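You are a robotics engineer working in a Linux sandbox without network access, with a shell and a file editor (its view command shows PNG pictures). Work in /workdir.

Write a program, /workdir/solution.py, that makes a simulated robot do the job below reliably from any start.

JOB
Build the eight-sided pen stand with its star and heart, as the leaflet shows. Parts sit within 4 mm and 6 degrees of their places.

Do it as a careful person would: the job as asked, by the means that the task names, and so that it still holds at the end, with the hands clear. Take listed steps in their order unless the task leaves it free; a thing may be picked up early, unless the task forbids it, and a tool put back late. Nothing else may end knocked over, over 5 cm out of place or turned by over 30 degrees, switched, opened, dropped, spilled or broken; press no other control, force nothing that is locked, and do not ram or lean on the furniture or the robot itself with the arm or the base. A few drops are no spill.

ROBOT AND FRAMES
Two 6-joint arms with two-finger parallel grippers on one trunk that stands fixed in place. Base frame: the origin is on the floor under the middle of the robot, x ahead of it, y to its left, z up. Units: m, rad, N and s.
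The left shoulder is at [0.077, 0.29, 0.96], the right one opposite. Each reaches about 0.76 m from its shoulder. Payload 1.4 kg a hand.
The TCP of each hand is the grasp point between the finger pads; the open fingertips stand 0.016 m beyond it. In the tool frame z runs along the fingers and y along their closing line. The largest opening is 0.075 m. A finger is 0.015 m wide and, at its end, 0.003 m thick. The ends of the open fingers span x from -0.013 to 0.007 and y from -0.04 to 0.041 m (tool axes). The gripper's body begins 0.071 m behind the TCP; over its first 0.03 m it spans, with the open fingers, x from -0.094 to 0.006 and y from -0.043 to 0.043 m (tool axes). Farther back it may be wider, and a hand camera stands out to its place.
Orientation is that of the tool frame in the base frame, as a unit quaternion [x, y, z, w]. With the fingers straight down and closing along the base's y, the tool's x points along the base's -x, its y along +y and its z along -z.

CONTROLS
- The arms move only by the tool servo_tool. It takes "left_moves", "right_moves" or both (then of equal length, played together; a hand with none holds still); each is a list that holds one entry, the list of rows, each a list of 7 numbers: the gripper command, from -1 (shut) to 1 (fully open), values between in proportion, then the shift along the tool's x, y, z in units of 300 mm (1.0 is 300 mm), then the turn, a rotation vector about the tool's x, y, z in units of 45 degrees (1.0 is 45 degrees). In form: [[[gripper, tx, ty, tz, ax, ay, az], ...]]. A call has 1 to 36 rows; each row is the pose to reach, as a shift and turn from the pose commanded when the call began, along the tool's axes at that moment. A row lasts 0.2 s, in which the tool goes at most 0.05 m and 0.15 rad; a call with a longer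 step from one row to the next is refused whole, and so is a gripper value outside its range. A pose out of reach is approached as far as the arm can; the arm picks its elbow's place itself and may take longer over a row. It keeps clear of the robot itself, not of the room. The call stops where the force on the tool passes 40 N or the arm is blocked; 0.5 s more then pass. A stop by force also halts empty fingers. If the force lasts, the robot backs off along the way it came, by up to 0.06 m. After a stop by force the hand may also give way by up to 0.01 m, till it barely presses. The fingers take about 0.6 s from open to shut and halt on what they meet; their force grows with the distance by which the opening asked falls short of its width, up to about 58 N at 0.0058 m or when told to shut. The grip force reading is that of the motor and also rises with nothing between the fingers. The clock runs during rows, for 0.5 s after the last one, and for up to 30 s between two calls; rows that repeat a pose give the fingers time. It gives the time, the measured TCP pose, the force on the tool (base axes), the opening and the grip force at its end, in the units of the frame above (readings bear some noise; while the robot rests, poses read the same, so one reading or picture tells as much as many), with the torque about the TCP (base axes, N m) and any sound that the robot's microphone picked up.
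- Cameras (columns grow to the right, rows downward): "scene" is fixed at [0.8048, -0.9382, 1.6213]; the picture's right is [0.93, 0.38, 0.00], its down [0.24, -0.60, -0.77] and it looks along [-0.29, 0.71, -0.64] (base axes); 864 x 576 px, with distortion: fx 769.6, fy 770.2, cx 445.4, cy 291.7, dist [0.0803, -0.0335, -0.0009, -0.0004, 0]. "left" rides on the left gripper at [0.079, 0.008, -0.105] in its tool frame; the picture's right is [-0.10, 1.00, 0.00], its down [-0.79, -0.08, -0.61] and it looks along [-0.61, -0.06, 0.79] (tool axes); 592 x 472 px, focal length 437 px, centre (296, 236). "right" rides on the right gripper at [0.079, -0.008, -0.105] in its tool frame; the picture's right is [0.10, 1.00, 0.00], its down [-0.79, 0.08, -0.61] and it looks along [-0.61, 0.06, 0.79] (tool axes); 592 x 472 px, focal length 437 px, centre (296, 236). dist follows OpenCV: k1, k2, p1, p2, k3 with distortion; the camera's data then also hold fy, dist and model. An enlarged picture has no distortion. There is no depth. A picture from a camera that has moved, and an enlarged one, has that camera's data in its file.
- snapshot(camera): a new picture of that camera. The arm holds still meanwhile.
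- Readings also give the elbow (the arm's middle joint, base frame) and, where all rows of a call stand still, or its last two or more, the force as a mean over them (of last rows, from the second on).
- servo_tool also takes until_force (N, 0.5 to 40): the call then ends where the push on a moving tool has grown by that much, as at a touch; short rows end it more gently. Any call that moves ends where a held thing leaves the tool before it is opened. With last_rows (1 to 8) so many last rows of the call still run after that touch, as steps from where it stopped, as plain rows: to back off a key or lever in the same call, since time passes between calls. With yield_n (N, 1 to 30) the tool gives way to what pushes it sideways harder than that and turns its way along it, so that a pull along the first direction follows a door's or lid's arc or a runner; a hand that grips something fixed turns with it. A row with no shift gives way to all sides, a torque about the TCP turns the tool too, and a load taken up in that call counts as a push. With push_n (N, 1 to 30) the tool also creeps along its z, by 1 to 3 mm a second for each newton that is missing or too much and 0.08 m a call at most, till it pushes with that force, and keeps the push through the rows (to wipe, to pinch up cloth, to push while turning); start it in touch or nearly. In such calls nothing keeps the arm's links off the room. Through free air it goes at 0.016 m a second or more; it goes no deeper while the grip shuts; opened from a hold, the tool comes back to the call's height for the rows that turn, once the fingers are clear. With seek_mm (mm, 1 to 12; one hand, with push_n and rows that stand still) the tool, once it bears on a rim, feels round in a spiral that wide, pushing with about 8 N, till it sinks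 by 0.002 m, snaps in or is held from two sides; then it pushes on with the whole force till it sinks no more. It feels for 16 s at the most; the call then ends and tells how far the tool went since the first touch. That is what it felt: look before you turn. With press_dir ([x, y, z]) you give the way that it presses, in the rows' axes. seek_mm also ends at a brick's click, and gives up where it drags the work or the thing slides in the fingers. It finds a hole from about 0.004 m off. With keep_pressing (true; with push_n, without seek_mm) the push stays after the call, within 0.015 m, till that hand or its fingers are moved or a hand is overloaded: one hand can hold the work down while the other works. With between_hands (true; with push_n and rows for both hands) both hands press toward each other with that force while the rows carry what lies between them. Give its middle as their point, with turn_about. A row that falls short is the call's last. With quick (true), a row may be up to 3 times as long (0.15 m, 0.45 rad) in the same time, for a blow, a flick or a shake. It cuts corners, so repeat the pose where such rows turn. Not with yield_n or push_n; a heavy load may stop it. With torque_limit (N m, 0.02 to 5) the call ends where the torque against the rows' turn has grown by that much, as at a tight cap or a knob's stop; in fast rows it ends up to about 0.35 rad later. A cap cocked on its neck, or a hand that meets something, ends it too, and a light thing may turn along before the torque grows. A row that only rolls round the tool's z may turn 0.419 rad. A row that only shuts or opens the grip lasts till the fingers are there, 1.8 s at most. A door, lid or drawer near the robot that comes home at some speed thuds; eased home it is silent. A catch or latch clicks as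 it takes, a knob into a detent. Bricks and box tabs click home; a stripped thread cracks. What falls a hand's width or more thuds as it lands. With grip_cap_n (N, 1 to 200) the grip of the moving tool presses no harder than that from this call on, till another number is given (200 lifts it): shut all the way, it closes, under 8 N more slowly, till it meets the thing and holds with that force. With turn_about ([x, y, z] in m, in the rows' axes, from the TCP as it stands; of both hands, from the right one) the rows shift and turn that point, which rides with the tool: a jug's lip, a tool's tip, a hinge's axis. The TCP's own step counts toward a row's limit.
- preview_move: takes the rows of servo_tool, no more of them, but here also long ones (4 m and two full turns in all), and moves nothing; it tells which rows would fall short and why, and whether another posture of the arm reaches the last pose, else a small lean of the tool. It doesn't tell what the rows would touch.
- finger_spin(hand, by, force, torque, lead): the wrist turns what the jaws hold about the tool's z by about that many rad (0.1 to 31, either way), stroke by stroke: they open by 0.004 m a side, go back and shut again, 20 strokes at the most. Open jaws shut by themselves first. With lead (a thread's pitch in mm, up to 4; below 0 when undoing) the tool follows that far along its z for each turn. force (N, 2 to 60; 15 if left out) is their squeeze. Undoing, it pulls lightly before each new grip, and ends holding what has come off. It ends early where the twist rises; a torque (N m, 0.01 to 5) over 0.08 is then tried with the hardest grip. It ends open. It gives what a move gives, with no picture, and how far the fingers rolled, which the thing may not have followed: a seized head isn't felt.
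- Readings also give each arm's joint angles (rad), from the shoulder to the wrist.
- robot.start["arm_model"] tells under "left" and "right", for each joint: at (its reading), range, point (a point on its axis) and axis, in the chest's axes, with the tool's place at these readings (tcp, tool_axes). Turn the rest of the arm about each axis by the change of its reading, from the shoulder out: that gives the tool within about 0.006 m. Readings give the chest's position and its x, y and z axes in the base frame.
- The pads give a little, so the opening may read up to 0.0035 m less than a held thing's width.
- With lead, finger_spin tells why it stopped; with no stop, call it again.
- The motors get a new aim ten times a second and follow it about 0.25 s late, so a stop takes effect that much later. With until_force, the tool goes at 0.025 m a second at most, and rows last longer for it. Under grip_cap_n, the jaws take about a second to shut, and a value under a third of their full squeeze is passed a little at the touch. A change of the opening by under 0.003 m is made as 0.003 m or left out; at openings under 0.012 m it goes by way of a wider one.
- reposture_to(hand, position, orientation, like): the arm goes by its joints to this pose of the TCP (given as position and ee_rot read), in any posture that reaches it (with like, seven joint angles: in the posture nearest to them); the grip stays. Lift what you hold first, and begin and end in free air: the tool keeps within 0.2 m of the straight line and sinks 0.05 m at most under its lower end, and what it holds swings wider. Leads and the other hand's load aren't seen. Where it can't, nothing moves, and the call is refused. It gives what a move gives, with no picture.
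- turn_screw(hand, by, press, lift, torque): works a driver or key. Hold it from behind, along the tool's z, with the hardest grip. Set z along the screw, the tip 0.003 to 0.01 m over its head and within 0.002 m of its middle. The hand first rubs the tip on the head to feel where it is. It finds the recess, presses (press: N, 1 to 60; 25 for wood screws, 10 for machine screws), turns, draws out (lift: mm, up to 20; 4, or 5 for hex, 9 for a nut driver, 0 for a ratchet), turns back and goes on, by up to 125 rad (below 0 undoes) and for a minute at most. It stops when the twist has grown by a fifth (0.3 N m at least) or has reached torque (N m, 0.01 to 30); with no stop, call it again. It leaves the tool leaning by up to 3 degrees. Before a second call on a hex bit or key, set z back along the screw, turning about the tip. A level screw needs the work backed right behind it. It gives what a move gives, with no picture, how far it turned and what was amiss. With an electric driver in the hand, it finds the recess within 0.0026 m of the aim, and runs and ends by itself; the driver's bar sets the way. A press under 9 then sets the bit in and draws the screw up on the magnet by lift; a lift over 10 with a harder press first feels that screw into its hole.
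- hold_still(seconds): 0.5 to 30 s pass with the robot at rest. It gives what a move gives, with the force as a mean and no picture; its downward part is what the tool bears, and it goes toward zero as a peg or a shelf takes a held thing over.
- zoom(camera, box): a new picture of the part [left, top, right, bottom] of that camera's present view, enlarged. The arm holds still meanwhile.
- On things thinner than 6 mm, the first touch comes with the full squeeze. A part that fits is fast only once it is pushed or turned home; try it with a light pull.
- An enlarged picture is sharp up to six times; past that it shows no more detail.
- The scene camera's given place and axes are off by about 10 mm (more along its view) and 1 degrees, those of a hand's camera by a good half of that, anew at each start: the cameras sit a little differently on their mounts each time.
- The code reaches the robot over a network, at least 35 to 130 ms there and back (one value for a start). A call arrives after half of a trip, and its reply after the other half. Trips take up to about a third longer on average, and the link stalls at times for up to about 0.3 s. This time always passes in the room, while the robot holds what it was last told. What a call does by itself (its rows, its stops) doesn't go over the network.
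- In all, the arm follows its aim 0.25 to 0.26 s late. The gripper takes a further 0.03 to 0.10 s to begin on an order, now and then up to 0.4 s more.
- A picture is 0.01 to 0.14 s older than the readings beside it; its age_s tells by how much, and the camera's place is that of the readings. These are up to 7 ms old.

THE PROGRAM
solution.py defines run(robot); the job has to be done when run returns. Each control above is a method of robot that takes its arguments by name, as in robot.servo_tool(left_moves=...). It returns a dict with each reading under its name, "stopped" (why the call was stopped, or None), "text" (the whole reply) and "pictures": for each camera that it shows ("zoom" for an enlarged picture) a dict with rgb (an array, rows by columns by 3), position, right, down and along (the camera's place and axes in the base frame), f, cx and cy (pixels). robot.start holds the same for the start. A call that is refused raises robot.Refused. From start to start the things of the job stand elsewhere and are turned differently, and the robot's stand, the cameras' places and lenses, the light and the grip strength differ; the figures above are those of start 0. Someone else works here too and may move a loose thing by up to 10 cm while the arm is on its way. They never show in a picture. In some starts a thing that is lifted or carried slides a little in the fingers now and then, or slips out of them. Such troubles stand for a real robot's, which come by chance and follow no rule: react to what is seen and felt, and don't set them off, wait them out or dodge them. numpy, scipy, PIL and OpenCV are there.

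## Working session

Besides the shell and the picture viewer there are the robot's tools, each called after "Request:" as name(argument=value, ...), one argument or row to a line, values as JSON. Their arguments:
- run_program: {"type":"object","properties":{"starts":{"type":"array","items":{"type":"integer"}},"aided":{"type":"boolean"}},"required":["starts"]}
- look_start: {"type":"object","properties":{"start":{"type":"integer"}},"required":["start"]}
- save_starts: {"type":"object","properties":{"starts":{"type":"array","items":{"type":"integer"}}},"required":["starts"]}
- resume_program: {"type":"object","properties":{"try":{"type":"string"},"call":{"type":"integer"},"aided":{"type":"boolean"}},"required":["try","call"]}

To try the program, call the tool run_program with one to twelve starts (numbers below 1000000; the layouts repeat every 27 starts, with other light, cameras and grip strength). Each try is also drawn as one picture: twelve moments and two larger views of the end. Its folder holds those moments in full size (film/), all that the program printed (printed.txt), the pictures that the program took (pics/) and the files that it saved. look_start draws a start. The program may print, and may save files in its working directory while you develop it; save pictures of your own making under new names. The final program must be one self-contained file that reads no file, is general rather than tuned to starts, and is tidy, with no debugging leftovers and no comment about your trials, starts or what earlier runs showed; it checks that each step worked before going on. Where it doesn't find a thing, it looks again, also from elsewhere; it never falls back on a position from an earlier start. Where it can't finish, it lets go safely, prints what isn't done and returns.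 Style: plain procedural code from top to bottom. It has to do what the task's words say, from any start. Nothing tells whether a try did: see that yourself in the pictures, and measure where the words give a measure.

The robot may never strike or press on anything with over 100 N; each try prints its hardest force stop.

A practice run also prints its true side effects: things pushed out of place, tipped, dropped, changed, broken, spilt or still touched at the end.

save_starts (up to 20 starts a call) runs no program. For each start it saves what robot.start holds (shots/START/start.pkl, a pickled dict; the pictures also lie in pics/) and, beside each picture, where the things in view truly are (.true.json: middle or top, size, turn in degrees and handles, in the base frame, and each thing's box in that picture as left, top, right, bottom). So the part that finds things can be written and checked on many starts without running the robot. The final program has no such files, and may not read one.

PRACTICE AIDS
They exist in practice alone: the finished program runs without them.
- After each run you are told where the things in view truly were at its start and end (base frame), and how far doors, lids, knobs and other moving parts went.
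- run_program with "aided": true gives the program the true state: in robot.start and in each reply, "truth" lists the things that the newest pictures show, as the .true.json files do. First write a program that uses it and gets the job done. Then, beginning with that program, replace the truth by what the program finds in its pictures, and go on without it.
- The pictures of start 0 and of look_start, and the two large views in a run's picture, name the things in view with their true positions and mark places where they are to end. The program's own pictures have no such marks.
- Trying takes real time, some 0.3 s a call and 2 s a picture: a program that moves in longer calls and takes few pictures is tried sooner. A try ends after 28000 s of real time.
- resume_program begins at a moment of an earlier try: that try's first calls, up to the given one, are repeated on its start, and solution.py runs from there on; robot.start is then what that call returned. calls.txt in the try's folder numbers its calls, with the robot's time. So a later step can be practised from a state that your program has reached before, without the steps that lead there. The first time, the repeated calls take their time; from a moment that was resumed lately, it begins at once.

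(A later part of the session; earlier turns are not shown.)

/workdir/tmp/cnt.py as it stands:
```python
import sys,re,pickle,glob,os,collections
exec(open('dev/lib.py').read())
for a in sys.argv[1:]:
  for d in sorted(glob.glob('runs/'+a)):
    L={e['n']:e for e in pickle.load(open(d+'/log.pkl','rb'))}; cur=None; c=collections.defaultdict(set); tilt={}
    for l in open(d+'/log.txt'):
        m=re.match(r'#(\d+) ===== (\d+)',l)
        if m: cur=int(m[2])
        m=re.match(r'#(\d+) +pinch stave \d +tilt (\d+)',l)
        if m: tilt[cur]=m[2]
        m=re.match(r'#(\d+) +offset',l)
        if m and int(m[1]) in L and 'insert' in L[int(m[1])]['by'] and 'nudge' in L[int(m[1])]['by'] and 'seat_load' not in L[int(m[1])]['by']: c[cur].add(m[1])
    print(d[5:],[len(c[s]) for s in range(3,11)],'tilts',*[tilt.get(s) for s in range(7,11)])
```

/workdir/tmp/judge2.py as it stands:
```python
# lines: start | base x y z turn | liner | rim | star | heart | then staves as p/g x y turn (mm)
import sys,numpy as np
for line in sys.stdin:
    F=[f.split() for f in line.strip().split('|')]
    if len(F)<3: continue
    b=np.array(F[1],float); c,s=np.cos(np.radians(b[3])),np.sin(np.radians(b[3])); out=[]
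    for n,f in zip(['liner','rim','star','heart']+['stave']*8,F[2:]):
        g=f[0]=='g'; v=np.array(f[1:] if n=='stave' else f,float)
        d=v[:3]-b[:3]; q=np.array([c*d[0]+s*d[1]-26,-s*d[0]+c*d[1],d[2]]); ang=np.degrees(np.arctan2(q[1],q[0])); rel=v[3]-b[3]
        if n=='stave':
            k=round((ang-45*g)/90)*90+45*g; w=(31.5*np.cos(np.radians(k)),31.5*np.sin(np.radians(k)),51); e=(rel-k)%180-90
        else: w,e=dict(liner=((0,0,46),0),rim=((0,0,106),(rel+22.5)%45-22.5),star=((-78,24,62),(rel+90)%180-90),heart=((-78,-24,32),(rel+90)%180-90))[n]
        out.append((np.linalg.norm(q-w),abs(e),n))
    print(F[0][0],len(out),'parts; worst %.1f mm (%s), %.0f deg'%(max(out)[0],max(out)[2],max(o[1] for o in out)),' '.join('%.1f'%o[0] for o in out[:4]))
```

```bash
cd /workdir && python3 tmp/judge2.py <<'EOF'
300|500 -28 760 12|525 -22 806 0|526 -22 866 101|445 -14 822 11|455 -62 792 11|p 532 -52 811 -168|g 543 3 811 -33|p 555 -17 811 -78|g 552 -40 811 -123|p 495 -29 811 -79|g 509 -49 811 -33|p 520 9 811 -168|g 500 -6 811 -123
301|553 -19 760 19|578 -11 806 -151|579 -11 866 19|496 -10 822 19|512 -58 792 18|p 606 0 811 -71|g 591 17 811 -26|p 588 -40 811 -161|g 606 -25 811 -116|p 568 19 811 -161|g 565 -39 811 -26|p 549 -21 811 -71|g 550 4 811 -116
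302|512 -119 760 5|537 -116 806 84|539 -115 866 -173|458 -100 822 5|463 -147 792 5|p 541 -147 811 -175|g 558 -93 811 -39|p 568 -114 811 -85|g 561 -135 811 -130|p 507 -119 811 -85|g 518 -140 811 -40|p 535 -85 811 -175|g 514 -96 811 -129
303|523 -94 760 13|548 -89 806 75|548 -89 866 57|467 -82 822 13|477 -128 792 12|p 579 -81 811 -77|g 564 -63 811 -32|p 555 -119 811 -167|g 574 -105 811 -121|p 541 -59 811 -167|g 531 -115 811 -32|p 517 -95 811 -76|g 522 -72 811 -122
304|496 -17 760 13|521 -12 806 -111|522 -11 866 103|441 -9 822 13|451 -51 792 13|p 551 -5 811 -77|g 538 14 811 -32|p 529 -42 811 -167|g 548 -28 811 -122|p 515 18 811 -167|g 505 -38 811 -32|p 491 -18 811 -77|g 495 5 811 -122
305|500 -99 760 7|526 -96 806 -49|526 -95 866 -83|445 -82 822 7|451 -130 792 6|p 529 -126 811 -173|g 544 -72 811 -38|p 556 -92 811 -83|g 549 -115 811 -128|p 495 -100 811 -83|g 507 -120 811 -38|p 522 -65 811 -173|g 501 -77 811 -128
306|571 -17 760 19|595 -8 806 -21|595 -8 866 64|514 -12 822 19|529 -56 792 18|p 605 -37 811 -161|g 610 19 811 -26|p 624 1 811 -71|g 622 -22 811 -116|p 566 -19 811 -71|g 582 -36 811 -26|p 586 21 811 -161|g 568 5 811 -116
307|522 -4 760 16|547 3 806 -140|547 4 866 106|465 5 822 16|479 -41 792 16|p 577 12 811 -74|g 562 30 811 -29|p 555 -27 811 -163|g 574 -12 811 -118|p 538 34 811 -164|g 532 -24 811 -29|p 516 -5 811 -74|g 520 18 811 -119
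308|531 -129 760 8|557 -126 806 -60|557 -125 866 52|477 -114 822 8|484 -160 792 7|p 562 -156 811 -171|g 576 -101 811 -37|p 587 -121 811 -81|g 582 -144 811 -126|p 526 -130 811 -81|g 539 -151 811 -36|p 553 -94 811 -172|g 532 -107 811 -127
309|511 -83 760 11|536 -78 806 13|536 -77 866 -79|455 -69 823 10|465 -116 792 10|p 568 -72 811 -79|g 554 -52 811 -34|p 542 -108 811 -169|g 562 -95 811 -124|p 530 -47 811 -168|g 520 -104 811 -34|p 506 -84 811 -79|g 510 -61 811 -124
310|492 -88 760 8|518 -85 806 -70|518 -85 866 143|438 -69 822 8|445 -120 792 8|p 548 -81 811 -82|g 536 -61 811 -37|p 523 -116 811 -171|g 543 -104 811 -126|p 514 -55 811 -171|g 500 -110 811 -37|p 488 -89 811 -82|g 493 -67 811 -127
311|537 -65 760 13|562 -59 806 38|563 -58 866 103|481 -53 822 12|492 -100 792 12|p 570 -89 811 -166|g 579 -33 811 -32|p 592 -52 811 -77|g 589 -76 811 -121|p 532 -66 811 -77|g 546 -85 811 -32|p 556 -28 811 -167|g 536 -42 811 -122
EOF
python3 tmp/cnt.py '062_*'; for s in 300 301 302 303 304 305 306 307 308 309 310 311; do echo == $s; cat runs/062_start$s/printed.txt; grep -ci "left the tool\|thud" runs/062_start$s/calls.txt; done; sed -n 900,1400p solution.py
```

```text
300 12 parts; worst 1.6 mm (star), 1 deg 0.7 0.8 1.6 0.9
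301 12 parts; worst 3.2 mm (star), 1 deg 0.6 1.5 3.2 0.7
302 12 parts; worst 2.2 mm (stave), 2 deg 1.2 2.1 0.4 0.8
303 12 parts; worst 1.9 mm (stave), 1 deg 0.9 0.9 0.3 1.3
304 12 parts; worst 3.8 mm (star), 0 deg 0.9 0.7 3.8 1.1
305 12 parts; worst 1.6 mm (stave), 1 deg 0.3 0.9 0.7 0.9
306 12 parts; worst 1.9 mm (stave), 1 deg 0.8 0.8 0.8 0.9
307 12 parts; worst 0.9 mm (stave), 1 deg 0.2 0.8 0.5 0.5
308 12 parts; worst 1.7 mm (star), 1 deg 0.7 0.5 1.7 1.2
309 12 parts; worst 1.2 mm (rim), 1 deg 0.5 1.2 1.1 0.7
310 12 parts; worst 2.6 mm (star), 1 deg 0.7 0.7 2.6 1.5
311 12 parts; worst 1.3 mm (rim), 1 deg 0.4 1.3 0.3 0.3
== 300
The pen stand is built.
0
== 301
Trouble: the star part sits crooked
The pen stand is built.
0
== 302
The pen stand is built.
0
== 303
Trouble: the star part sits crooked
The pen stand is built.
0
== 304
The pen stand is built.
0
== 305
The pen stand is built.
0
== 306
The pen stand is built.
0
== 307
The pen stand is built.
0
== 308
Trouble: the base is not where it was
Trouble: the star part sits crooked
The pen stand is built.
0
== 309
The pen stand is built.
0
== 310
Trouble: the star part sits crooked
The pen stand is built.
0
== 311
Trouble: the rim is not where it was
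The pen stand is built.
0
    return there


def outlooks():
    """Gives each camera as it stands, then the left one from above the work, if that hand is free."""
    yield from job.lenses
    target = job.focus + (0.06, 0.03, 0)
    goals = [view_pose("left", target, bearing("left", target), tilt * DEG, 0.35) for tilt in range(0, 41, 5)]
    goals = [goal for goal in goals if in_reach("left", [goal]) and clearances("left", [goal], FULL_OPENING)[0] > 0.045]
    if goals and not job.arms["left"].load:
        travel("left", goals[0])
        yield "left"


def find(name, spread=LEVEL):
    """Searches for a thing, and what stands in it, from one outlook after another. Gives whether it is found."""
    names, kind = group_of(name), job.kinds[name]
    before = {member: job.poses[member] for member in names}
    for camera in outlooks():
        for guess in search(look(camera), things_of(names), things_of(standing(*names)), KEY_COLOUR[kind], PERIOD[kind])[:3]:
            displace(names, guess)
            if refit(name, 0.015 if camera == "scene" else 0.04, spread):
                return True
            job.poses.update(before)
    return False


def locate(name):
    """Makes sure of where a thing on the table is."""
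    if not refit(name, 0.02) and not find(name):
        raise Stuck(f"the {name} is not to be seen")


# ---------------------------------------------------------------- the free part of the table

CELL = 4 * MM
MAP_CORNER, MAP_SIZE = np.array([0.0, -0.7]), (275, 300)


def map_table(view, things):
    """For each cell of the table's level, how far it lies from all that is neither bare table nor one of the things."""
    cells = MAP_CORNER + CELL * np.moveaxis(np.indices(MAP_SIZE), 0, -1)
    pixels = project(view, np.dstack([cells, np.full(MAP_SIZE, TABLE)])).astype(np.float32)
    shade = cv2.GaussianBlur(np.log(view["rgb"] + 0.05), (0, 0), 1.0)
    change = np.sqrt(sum(cv2.Sobel(shade, -1, *way, scale=1 / 8) ** 2 for way in ((1, 0), (0, 1)))).max(2)
    border = cv2.dilate(((change > 0.02) | (view["classes"] != OTHER)).astype(np.uint8), np.ones((3, 3)))
    plain = (cv2.remap(border, pixels[..., 0], pixels[..., 1], cv2.INTER_NEAREST) == 0) & within(view, pixels)
    plain = cv2.morphologyEx(plain.astype(np.uint8), cv2.MORPH_OPEN, np.ones((3, 3)))
    _, patches = cv2.connectedComponents(plain, connectivity=4)
    covered = (trace(view, pixels.reshape(-1, 2), things)[2] >= 0).reshape(MAP_SIZE).astype(np.uint8)
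    spanned = np.zeros(MAP_SIZE, np.uint8)
    cv2.fillConvexPoly(spanned, cv2.convexHull(((hull_points(things)[:, :2] - MAP_CORNER) / CELL).astype(np.int32)[:, ::-1].copy()), 1)
    bare = np.isin(patches, patches[(spanned > 0) & (patches > 0)])
    free = cv2.morphologyEx((bare | (covered > 0) | (spanned > 0)).astype(np.uint8), cv2.MORPH_CLOSE, np.ones((7, 7)))
    return cv2.distanceTransform(free, cv2.DIST_L2, 5) * CELL


def room_at(points):
    cells = np.clip(np.rint((np.asarray(points)[..., :2] - MAP_CORNER) / CELL).astype(int), 0, np.array(MAP_SIZE) - 1)
    return job.room[cells[..., 0], cells[..., 1]]


def clear_of_leaflet(points):
    """Whether the points keep off the leaflet, which leans back from where the free table ends beyond the holder."""
    x, y, z = carry(inv(job.poses["holder"]), points).T
    feet = np.c_[np.maximum(x, 0), y - 0.35 * z, 0 * z]
    return not ((feet[:, 1] > 0.115) & (room_at(carry(job.poses["holder"], feet)) == 0)).any()


def is_free(hand, frame, name):
    """Whether the open hand can come down to this pose without touching anything but the thing named."""
    return (in_reach(hand, [frame, lifted(frame, 0.03)]) and clear_of_leaflet(carry(frame, hand_points(FULL_OPENING)))
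            and clearances(hand, [lifted(frame, 0.006), lifted(frame, 0.03)], FULL_OPENING, [name]).min() > 4 * MM)


# ---------------------------------------------------------------- getting ready

STAVES = [f"stave {k}" for k in range(8)]


def begin(robot):
    """Sets up what is known of the job: as yet only the cameras and the arms."""
    job.robot, job.reading = robot, robot.start
    job.arms, job.lenses, job.poses, job.kinds, job.stands_in, job.holds = {}, {}, {}, {}, {}, {}
    job.fitted, job.misses = set(), []
    job.focus = np.array([0.55, -0.1, TABLE])
    for camera in ("scene", "left", "right"):
        picture = robot.start["pictures"][camera]
        white = white_of(picture["rgb"])
        view = make_view(picture, white)
        job.lenses[camera] = dict(white=white, f=view["f"], centre=view["centre"], size=view["size"])
        if camera == "scene":
            job.scene_camera = view["camera"]
        else:
            job.arms[camera] = SimpleNamespace(
                aim=joints(camera), sent=joints(camera), grip=1.0, sag=np.zeros(6), errors=np.zeros(len(ERROR_SPREAD)),
                load=None, hold=None, mount=inv(read_tool(camera)) @ view["camera"], sightings=[], tips=None)


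def park(hand):
    """Draws a hand back, out of the other's way, with its camera on the place of the work."""
    arm = job.arms[hand]
    spot = shoulder(hand) + 0.26 * turn(z=-18 * DEG)[:3, 0] + 0.04 * UP
    goal = hand_pose(spot, np.arctan2(*(job.focus - spot)[1::-1]), 15 * DEG)
    if gap_between(tool_at(hand, arm.aim), goal)[0] > 0.02:
        travel(hand, goal)
    if not arm.load and opening(hand) < 0.07:
        grip(hand, FULL_OPENING)


def find_holder():
    """Finds the holder, and by it corrects the scene camera and tells the plain staves from the green ones."""
    names = ["holder", "star", "heart"] + STAVES
    for name, (kind, frame) in zip(names, full_holder(shift(z=TABLE))):
        job.kinds[name], job.poses[name] = kind, frame
    job.stands_in = {name: "holder" for name in names[1:]}
    if not find("holder", [0.02, 0.02, 0.01, 1 * DEG, 1 * DEG, 10 * DEG]):
        raise Stuck("the holder is not to be seen")
    seen = job.poses["holder"]
    levelling = about(2, yaw_of(seen), (*seen[:2, 3], TABLE)) @ inv(seen)
    job.scene_camera = levelling @ job.scene_camera
    displace(names, levelling)
    view = look("scene", points_of(things_of(names)), 0.01)
    aim_camera(view, things_of(names), [], 0.015)
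    job.scene_camera = view["camera"]
    upper_half = np.outer(np.arange(70, 110, 4) * MM, UP)
    greenness = [np.mean(classes_at(view, project(view, carry(job.poses[name], upper_half))) == GREEN) for name in STAVES]
    for rank, k in enumerate(np.argsort(greenness)):
        job.kinds[STAVES[k]] = "plain" if rank < 4 else "green"


def survey():
    """Finds all parts and the free part of the table, then learns each arm's errors."""
    job.poses.clear()
    park("right")
    park("left")
    find_holder()
    for name in ("liner", "base", "rim"):
        job.kinds[name], job.poses[name] = name, shift(z=TABLE)
        if not find(name):
            raise Stuck(f"the {name} is not to be seen")
    job.room = map_table(look("scene"), things_of(standing()))
    choose_work_place()
    for hand in ("left", "right"):
        learn_arm(hand, ["holder", "base", "liner"] + group_of("holder")[1:])
        park(hand)


# ---------------------------------------------------------------- taking hold, measuring what is held, letting go

PAD = np.array([-4.5, 0, 5.5]) * MM
# For each kind of thing: the opening to come down with, its width between the fingers (mm), and the squeeze (N).
GRIPS = dict(liner=(75, 56, 8), rim=(34, 13.5, 30), plain=(26, 3, 200), green=(26, 3, 200), star=(26, 4, 200), heart=(26, 4, 200))
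# For each part that goes into a hole: how high it is gripped, half its foot's width (mm), its lean on entering
# (degrees, forward and sideways), and the opening to let go with (mm).
STICKS = dict(plain=(108, 9.75, 5, 4.5, 14), green=(108, 9.75, 5, 7, 14),
              star=(112, 4.75, -10, 2, 26), heart=(66, 4.75, -10, 2, 22))


def pad_pose(point, heading, tilt):
    """As hand_pose, with the middle of the finger pads at the point."""
    return hand_pose(point, heading, tilt) @ pose(-PAD)


def load_pose(hand):
    return tool(hand) @ job.arms[hand].hold


def tool_for(hand, frame):
    """The tool pose that gives the load this pose."""
    return frame @ inv(job.arms[hand].hold)


def facing(hand, name, hold, spot):
    """The spot, turned as far as the thing's symmetry allows so that the hand points away from its shoulder."""
    period = PERIOD[job.kinds[name]]
    return spot @ turn(z=period * round(wrap(bearing(hand, spot[:3, 3]) - heading_of(spot @ inv(hold))) / period))


def upright(name):
    return about(2, yaw_of(job.poses[name]), job.poses[name][:3, 3])


def as_taken(name, grasp):
    """The pose that a thing takes when the fingers close on it: upright, and the rim with a wall flat between them."""
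    pad = pose(carry(grasp, PAD))
    skew = wrap(heading_of(grasp) - yaw_of(job.poses[name]), 45 * DEG) if name == "rim" else 0
    return pad @ turn(z=skew) @ inv(pad) @ upright(name)


def wobble():
    """Poses of the rim, from the level of the staves' tops, that draw in the staves that lean out.

    Its low side goes round, coming down outside each stave and rising again farther in.
    """
    return [shift(6 * MM * np.cos(angle), 6 * MM * np.sin(angle)) @ turn(-7 * DEG * np.sin(low), 7 * DEG * np.cos(low))
            for angle in np.arange(0, 570, 15) * DEG for low in [max(angle - 90 * DEG, 0)]]


def grasps_on(hand, name):
    """Tool poses in which to take a part, the best first."""
    kind, frame = job.kinds[name], upright(name)
    way = bearing(hand, frame[:3, 3])
    if kind == "liner":
        return [pad_pose(carry(frame, (0, 0, 0.056 + 0.0003 * (tilt - 45))), way + swing * DEG, tilt * DEG)
                for tilt in range(45, 71, 5) for swing in (0, 20, -20, 40, -40)]
    if kind == "rim":
        frame = frame @ turn(z=45 * DEG * round(wrap(way - yaw_of(frame)) / (45 * DEG)))
        flats = [frame @ turn(z=swing * DEG) for swing in (0, 45, -45)]
        ways = [(2.3, 0, tilt) for tilt in (45, 50, 55)] + [(-4, skew, 57) for skew in (0, 20, -20)]
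        return [pad_pose(carry(flat, np.array([along, side * 33.3, 20]) * MM), yaw_of(flat) + skew * DEG, tilt * DEG)
                for along, skew, tilt in ways for flat in flats for side in (1, -1)]
    return [pad_pose(carry(frame, np.array([3, 0, STICKS[kind][0]]) * MM), yaw_of(frame), tilt * DEG) for tilt in range(35, 71, 5)]


def choose_grasp(hand, name, spot):
    """The grasp that is best clear and in reach both where the part is and where it is to go; None if there is none."""
    kind = job.kinds[name]
    width, lean = GRIPS[kind][0] * MM, STICKS[kind][2] * DEG if kind in STICKS else 0
    best, best_merit = None, 0
    for grasp in grasps_on(hand, name):
        hold = inv(grasp) @ as_taken(name, grasp)
        place = facing(hand, name, hold, spot)
        stops = [place, lifted(place, 0.02), lifted(place, 0.035) @ turn(y=lean)]
        swayed = [lifted(place, 0.011) @ sway for sway in wobble()[6:30:3] if name == "rim" and spot[2, 3] > TABLE + 0.1]
        poses = [grasp, lifted(grasp, 0.03)] + [stop @ inv(hold) for stop in stops]
        slack = min(joints_for(hand, frame)[1] for frame in poses + [stop @ inv(hold) for stop in swayed])
        gap = min(clearances(hand, poses[:2], width, [name]).min(),
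                  clearances(hand, poses[2:], width, [name] + (group_of("base") if name in STAVES else [])).min())
        merit = min(slack, 0.012 if name == "rim" else 0.02) + 2 * min(gap, 0.006)
        if slack > 6 * MM and gap > 2 * MM and merit > best_merit + 1 * MM:
            best, best_merit = grasp, merit
    return best


def misses_like(grasp):
    """How many grasps like this one have missed since the last one that held."""
    return sum(np.hypot(*np.divide(gap_between(grasp, missed), (0.02, 15 * DEG))) < 1 for missed in job.misses)


def pinch(hand, name, grasp, wide, width, force):
    """Comes down on a grasp with the fingers so wide, and shuts them; they have to stop at about this width."""
    support = job.stands_in.get(name, name)
    grip(hand, wide)
    travel(hand, raised(hand, grasp, 0.045, 0.03 if name == "liner" else 0.0))
    settle(hand, lifted(grasp, 0.026))
    before = job.poses[support]
    if not refit(support, 0.02) or gap_between(before, job.poses[support])[0] > 5 * MM:
        raise Stuck(f"the {job.kinds[support]} is not where it was")
    step_through(hand, grasp, pace=0.004)
    if gap_between(tool(hand), grasp)[0] > 3.5 * MM:
        nudge(hand, grasp)
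    job.misses.append(grasp)
    if abs(grip(hand, 0, force, 4 if force > 10 else 8) - width) > max(2 * MM, 0.2 * width):
        raise Stuck(f"the {hand} hand missed the {job.kinds[name]} part")
    job.misses.clear()


def pick(hand, names, spot):
    """Lifts one of these parts, held so that it can be put at the spot."""
    arm = job.arms[hand]
    if arm.load:
        return
    locate(job.stands_in.get(names[0], names[0]))
    for name in names:
        grasp = choose_grasp(hand, name, spot)
        if grasp is not None:
            break
    else:
        raise Stuck(f"the {hand} hand cannot reach the {job.kinds[names[0]]} part")
    wide, width, force = GRIPS[job.kinds[name]]
    job.holds[name] = inv(grasp) @ as_taken(name, grasp)
    pinch(hand, name, grasp, wide * MM, width * MM, force)
    off_centre = (inv(grasp) @ tool(hand))[1, 3]
    arm.load, arm.hold = name, shift(y=off_centre) @ inv(tool(hand)) @ as_taken(name, grasp)
    job.stands_in.pop(name, None)
    step_through(hand, lifted(grasp, 0.02), raised(hand, grasp, 0.04, 0), pace=0.006)


def stand_views(cameras, points, doubt, others):
    """Views of the base and these points, each matched to the base. The scene camera tells if the base has moved."""
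    views = []
    for camera in cameras:
        base = things_of(["base"])
        ring = carry(job.poses["base"], np.c_[circle(0.055, 8), np.full(8, 0.02)])
        view = look(camera, np.vstack([ring, points]), doubt + 6 * MM)
        if camera == "scene":
            motion, share = fit([view], base, others, reaches_for(2.5 * doubt), LEVEL)
            if share < 0.4:
                raise Stuck("the base is not where it was")
            displace(group_of("base"), motion)
        else:
            share = aim_camera(view, base, others, 8 * MM)
        if share >= 0.4:
            views.append(view)
    return views


def measure(hand, name, frame, doubt, spread, pivot):
    """Matches a part near a pose at the base, through the scene camera and that of the other hand. Gives its pose, or None."""
    part = [(job.kinds[name], frame)]
    views = stand_views(["scene", other_hand(hand)], points_of(part), doubt, things_of(standing("base", name)) + part)
    motion, share = best_fit(views, part, things_of(standing(name)), doubt, spread, pivot)
    return motion @ frame if share > 0.45 else None


def measure_load(hand, doubt, needed=True):
    """Measures how the hand holds its load. Gives whether the load was to be seen."""
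    arm = job.arms[hand]
    spread = [doubt] * 3 + [doubt / 0.5, doubt / 0.06, doubt / 0.5]
    seen = measure(hand, arm.load, load_pose(hand), doubt, spread, tool(hand) @ pose(PAD))
    if seen is not None:
        arm.hold = inv(tool(hand)) @ seen
    elif needed:
        raise Stuck(f"the {job.kinds[arm.load]} part is not where the {hand} hand should hold it")
    return seen is not None


def let_go(hand, width, place):
    """Opens the fingers, rises, and notes the load's place."""
    arm = job.arms[hand]
    here = tool(hand)
    job.poses[arm.load], arm.load = place, None
    grip(hand, width)
    step_through(hand, lifted(here, 0.02), raised(hand, here, 0.05, 0), pace=0.006)


# ---------------------------------------------------------------- sliding and turning the base
# The left hand sets staves whose faces lie along its arm, so the base is turned for each pair of pockets.
# A turn of the base is told by the direction of its block, counted from the left arm's direction.

PLATE = prism(box(-104, 52, -52, 52), 6, 6.1, 0)["points"][:-4:12]
RADIUS = dict(liner=28 * MM, rim=43 * MM)
PLAIN_TURNS, GREEN_TURNS = [0, -90], [-45, -135]


def plate_points(frames):
    return np.vstack([carry(frame, PLATE) for frame in frames])


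def work_pose(block, across=None):
    """The base's pose beside the holder for a turn of it."""
    for along in np.arange(0.135, 0.2, 0.005):
        ring = carry(job.poses["holder"], (along, job.across if across is None else across, 0))
        frame = about(2, bearing("left", ring) + (block + 180) * DEG, ring)
        if gaps_to(plate_points([frame]), things_of(["holder"])).min() > 0.01:
            break
    return frame


def work_sweep(across=None):
    return [work_pose(block, across) for block in range(0, -136, -15)]


def choose_work_place():
    """Picks the place along the holder at which the base has most room to turn."""
    job.across = max(np.arange(-0.08, 0.05, 0.01), key=lambda across: min(
        room_at(plate_points(work_sweep(across))).min(), 0.035) - 0.1 * abs(across + 0.03))
    job.focus = work_pose(-90)[:3, 3]


def loose_parts():
    return [name for name in standing() if name in RADIUS and name not in job.stands_in]


def in_the_way(name, path):
    centre = job.poses[name][None, :3, 3] + 6 * MM * UP
    gaps = np.linalg.norm(plate_points(path) - centre, axis=1).reshape(len(path), -1).min(1) - RADIUS[name]
    return gaps.min() < min(0.012, gaps[0] - 2 * MM)


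def base_routes(goal):
    """Ways for the base to slide to a goal, turning either way round about some place."""
    start = job.poses["base"]
    swing = wrap(yaw_of(goal) - yaw_of(start))
    first, last = start[:3, 3], goal[:3, 3]
    grid = [carry(job.poses["holder"], (x, y, 0)) for x in np.arange(0.14, 0.33, 0.03) for y in np.arange(-0.11, 0.08, 0.03)]
    for via in [(first + last) / 2, first, last] + grid:
        for angle in (swing, swing - np.copysign(2 * np.pi, swing)):
            for share in (0.5, 0):
                stops = np.array([(*first, 0), (*via, share * angle), (*via, (1 - share) * angle), (*last, angle)])
                lengths = np.r_[0, np.cumsum(np.linalg.norm(np.diff(stops, axis=0) * (1, 1, 1, 0.1), axis=1) + 1e-6)]
                marks = np.linspace(0, lengths[-1], int(lengths[-1] / 0.008) + 3)
                rows = np.array([np.interp(marks, lengths, column) for column in stops.T]).T
                yield lengths[-1], [about(2, yaw_of(start) + row[3], row[:3]) for row in rows]


def plan_slide(goal):
    """The base's poses on the shortest way that is clear of the holder and the table's limits, and of loose parts if it can."""
    def cost(route):
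        length, path = route
        points = plate_points(path)
        gaps = np.minimum(room_at(points) - 5 * MM, gaps_to(points, things_of(["holder"]))).reshape(len(path), -1).min(1)
        farthest = max(np.hypot(*(frame[:3, 3] - shoulder("right"))[:2]) for frame in path[1:])
        return (length + 60 * max(min(0.008, gaps[0]) - gaps.min(), 0) + 20 * max(farthest - 0.69, 0)
                + 0.3 * sum(in_the_way(name, path) for name in loose_parts()))
    return min(base_routes(goal), key=cost)[1]


def set_aside(name, path):
    """Puts a loose part on a free spot, away from these poses of the base and from the hand that slides it."""
    arm = job.arms["right"]

    def ways_onto(spot):
        ahead = facing("right", name, arm.hold, spot)
        goals = [tool_for("right", ahead @ turn(z=swing * DEG)) for swing in (0, 45, -45, 90, -90, 110, -110)]
        return [goal for goal in goals if is_free("right", goal, name)]

    def suits(spot):
        return ways_onto(spot) if arm.load else choose_grasp("right", name, spot) is not None

    spots = np.array([(x, y, TABLE) for x in np.arange(0.2, 0.8, 0.015) for y in np.arange(-0.55, 0.3, 0.015)])
    obstacles = [("base", frame) for frame in path[::2]] + things_of(standing(name))
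    distance = np.linalg.norm((spots - shoulder("right"))[:, :2], axis=1)
    margins = [room_at(spots) - RADIUS[name], gaps_to(spots + 6 * MM * UP, obstacles) - RADIUS[name] - 0.01,
               0.69 - distance, distance - 0.42, carry(inv(job.poses["holder"]), spots)[:, 0]]
    if name == "liner":
        wrists = [frame[:3, 3] - 0.11 * turn(z=bearing("right", frame[:3, 3]))[:3, 0] for frame in path]
        margins.append(cKDTree(wrists).query(spots)[0] - 0.07)
    margin = np.min(margins, 0)
    way = np.linalg.norm(spots - job.poses[name][:3, 3], axis=1)
    merit = np.minimum(margin, 0.025) - 0.04 * way - 0.1 * np.maximum(distance - 0.62, 0)
    choices = [pose(spots[k]) for k in np.argsort(-merit) if margin[k] > 0][::3]
    spot = next(filter(suits, choices), None)
    if spot is None:
        raise Stuck(f"there is no place in reach for the {name}")
    pick("right", [name], spot)
    goal = next(iter(ways_onto(spot)), tool_for("right", facing("right", name, arm.hold, spot)))
    travel("right", raised("right", goal, 0.04, 0))
    step_through("right", lifted(goal, 0.02), lifted(goal, -1.5 * MM))
    let_go("right", GRIPS[name][0] * MM, goal @ arm.hold)
    park("right")
    locate(name)


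def lies_as(kind):
    """Whether the liner is found as this kind of thing: upright, or tipped."""
    job.kinds["liner"] = kind
    return refit("liner", 0.02) or find("liner")


def stand_up():
    """Makes sure that the loose liner stands. If it has tipped over, it is taken near one end and put on the other."""
    arm = job.arms["right"]
    if lies_as("liner"):
        return
    if not lies_as("tipped"):
        raise Stuck("the liner is not to be seen")
    park("left")
    for roll, tilt, way in product((0, 12, -12, 24, -24), range(55, 24, -5), (0, np.pi)):
        lying = job.poses["liner"] @ turn(z=way)
        grasp = lying @ shift(-0.02, 0, 0.028) @ turn(x=roll * DEG) @ pad_pose((0, 0, 0.003), 0, tilt * DEG)
        if is_free("right", grasp, "liner"):
            break
    else:
        raise Stuck("the right hand cannot reach the tipped liner")
    wide, width, force = GRIPS["liner"]
    pinch("right", "liner", grasp, wide * MM, width * MM, force)
    job.kinds["liner"], arm.load, arm.hold = "liner", "liner", inv(tool("right")) @ lying @ ON_SIDE
    step_through("right", lifted(grasp, 0.02), raised("right", grasp, 0.05, 0), pace=0.006)
    set_aside("liner", [job.poses["base"]])


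def base_grasps():
    """Ways to hold the base: by a stave that stands in it, else by its boss. Each as (thing, tool pose, width, opening, force)."""
    staves = [name for name in group_of("base") if name in STAVES]
    for name in staves:
        frame = job.poses[name]
        for quarter in range(4):
            heading, width = yaw_of(frame) + quarter * 90 * DEG, (0.003, 0.019)[quarter % 2]
            if abs(wrap(heading - bearing("right", frame[:3, 3]))) < 80 * DEG:
                for tilt in (35, 45, 55):
                    yield name, pad_pose(carry(frame, (0, 0, 0.109)), heading, tilt * DEG), width, width + 0.02, 200
    if group_of("base") == ["base"]:
        boss = carry(job.poses["base"], (0, 0, 0.046))
        for tilt in range(35, 61, 5):
            for swing in sorted(range(-60, 61, 15), key=abs):
                yield "base", pad_pose(boss, bearing("right", boss) + swing * DEG, tilt * DEG), 0.047, FULL_OPENING, 200


def plan_stroke(path):
    """The grasp with which the right hand gets the base farthest along the path, and how many poses that is."""
    best, best_merit = (None, 0), 0
    for choice in base_grasps():
        name, grasp, _, wide, _ = choice
        tools = [frame @ inv(path[0]) @ grasp for frame in path]
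        count = next((k for k, frame in enumerate(tools) if not in_reach("right", [frame, lifted(frame, 0.03)])), len(path))
        gap = clearances("right", [grasp], wide, [name])[0]
        if count + 1 <= best_merit or count < 2 or gap < 1 * MM:
            continue
        count = int(np.cumprod(clearances("right", tools[:count], wide, group_of("base")) > 8 * MM).sum())
        merit = (count + min(gap, 0.006) / 0.01) / (1 + 2 * misses_like(grasp))
        if count > 1 and merit > best_merit:
            best, best_merit = (choice, count), merit
    return best


def slide_base(choice, path):
    """Takes hold of the base, slides it along these poses and lets go where it has got to."""
    name, grasp, width, wide, force = choice
    pinch("right", name, grasp, wide, width, force)Traceback (most recent call last):
  File "/workdir/tmp/cnt.py", line 5, in <module>
    L={e['n']:e for e in pickle.load(open(d+'/log.pkl','rb'))}; cur=None; c=collections.defaultdict(set); tilt={}
                                     ~~~~^^^^^^^^^^^^^^^^^^^
FileNotFoundError: [Errno 2] No such file or directory: 'runs/062_start300/log.pkl'
```

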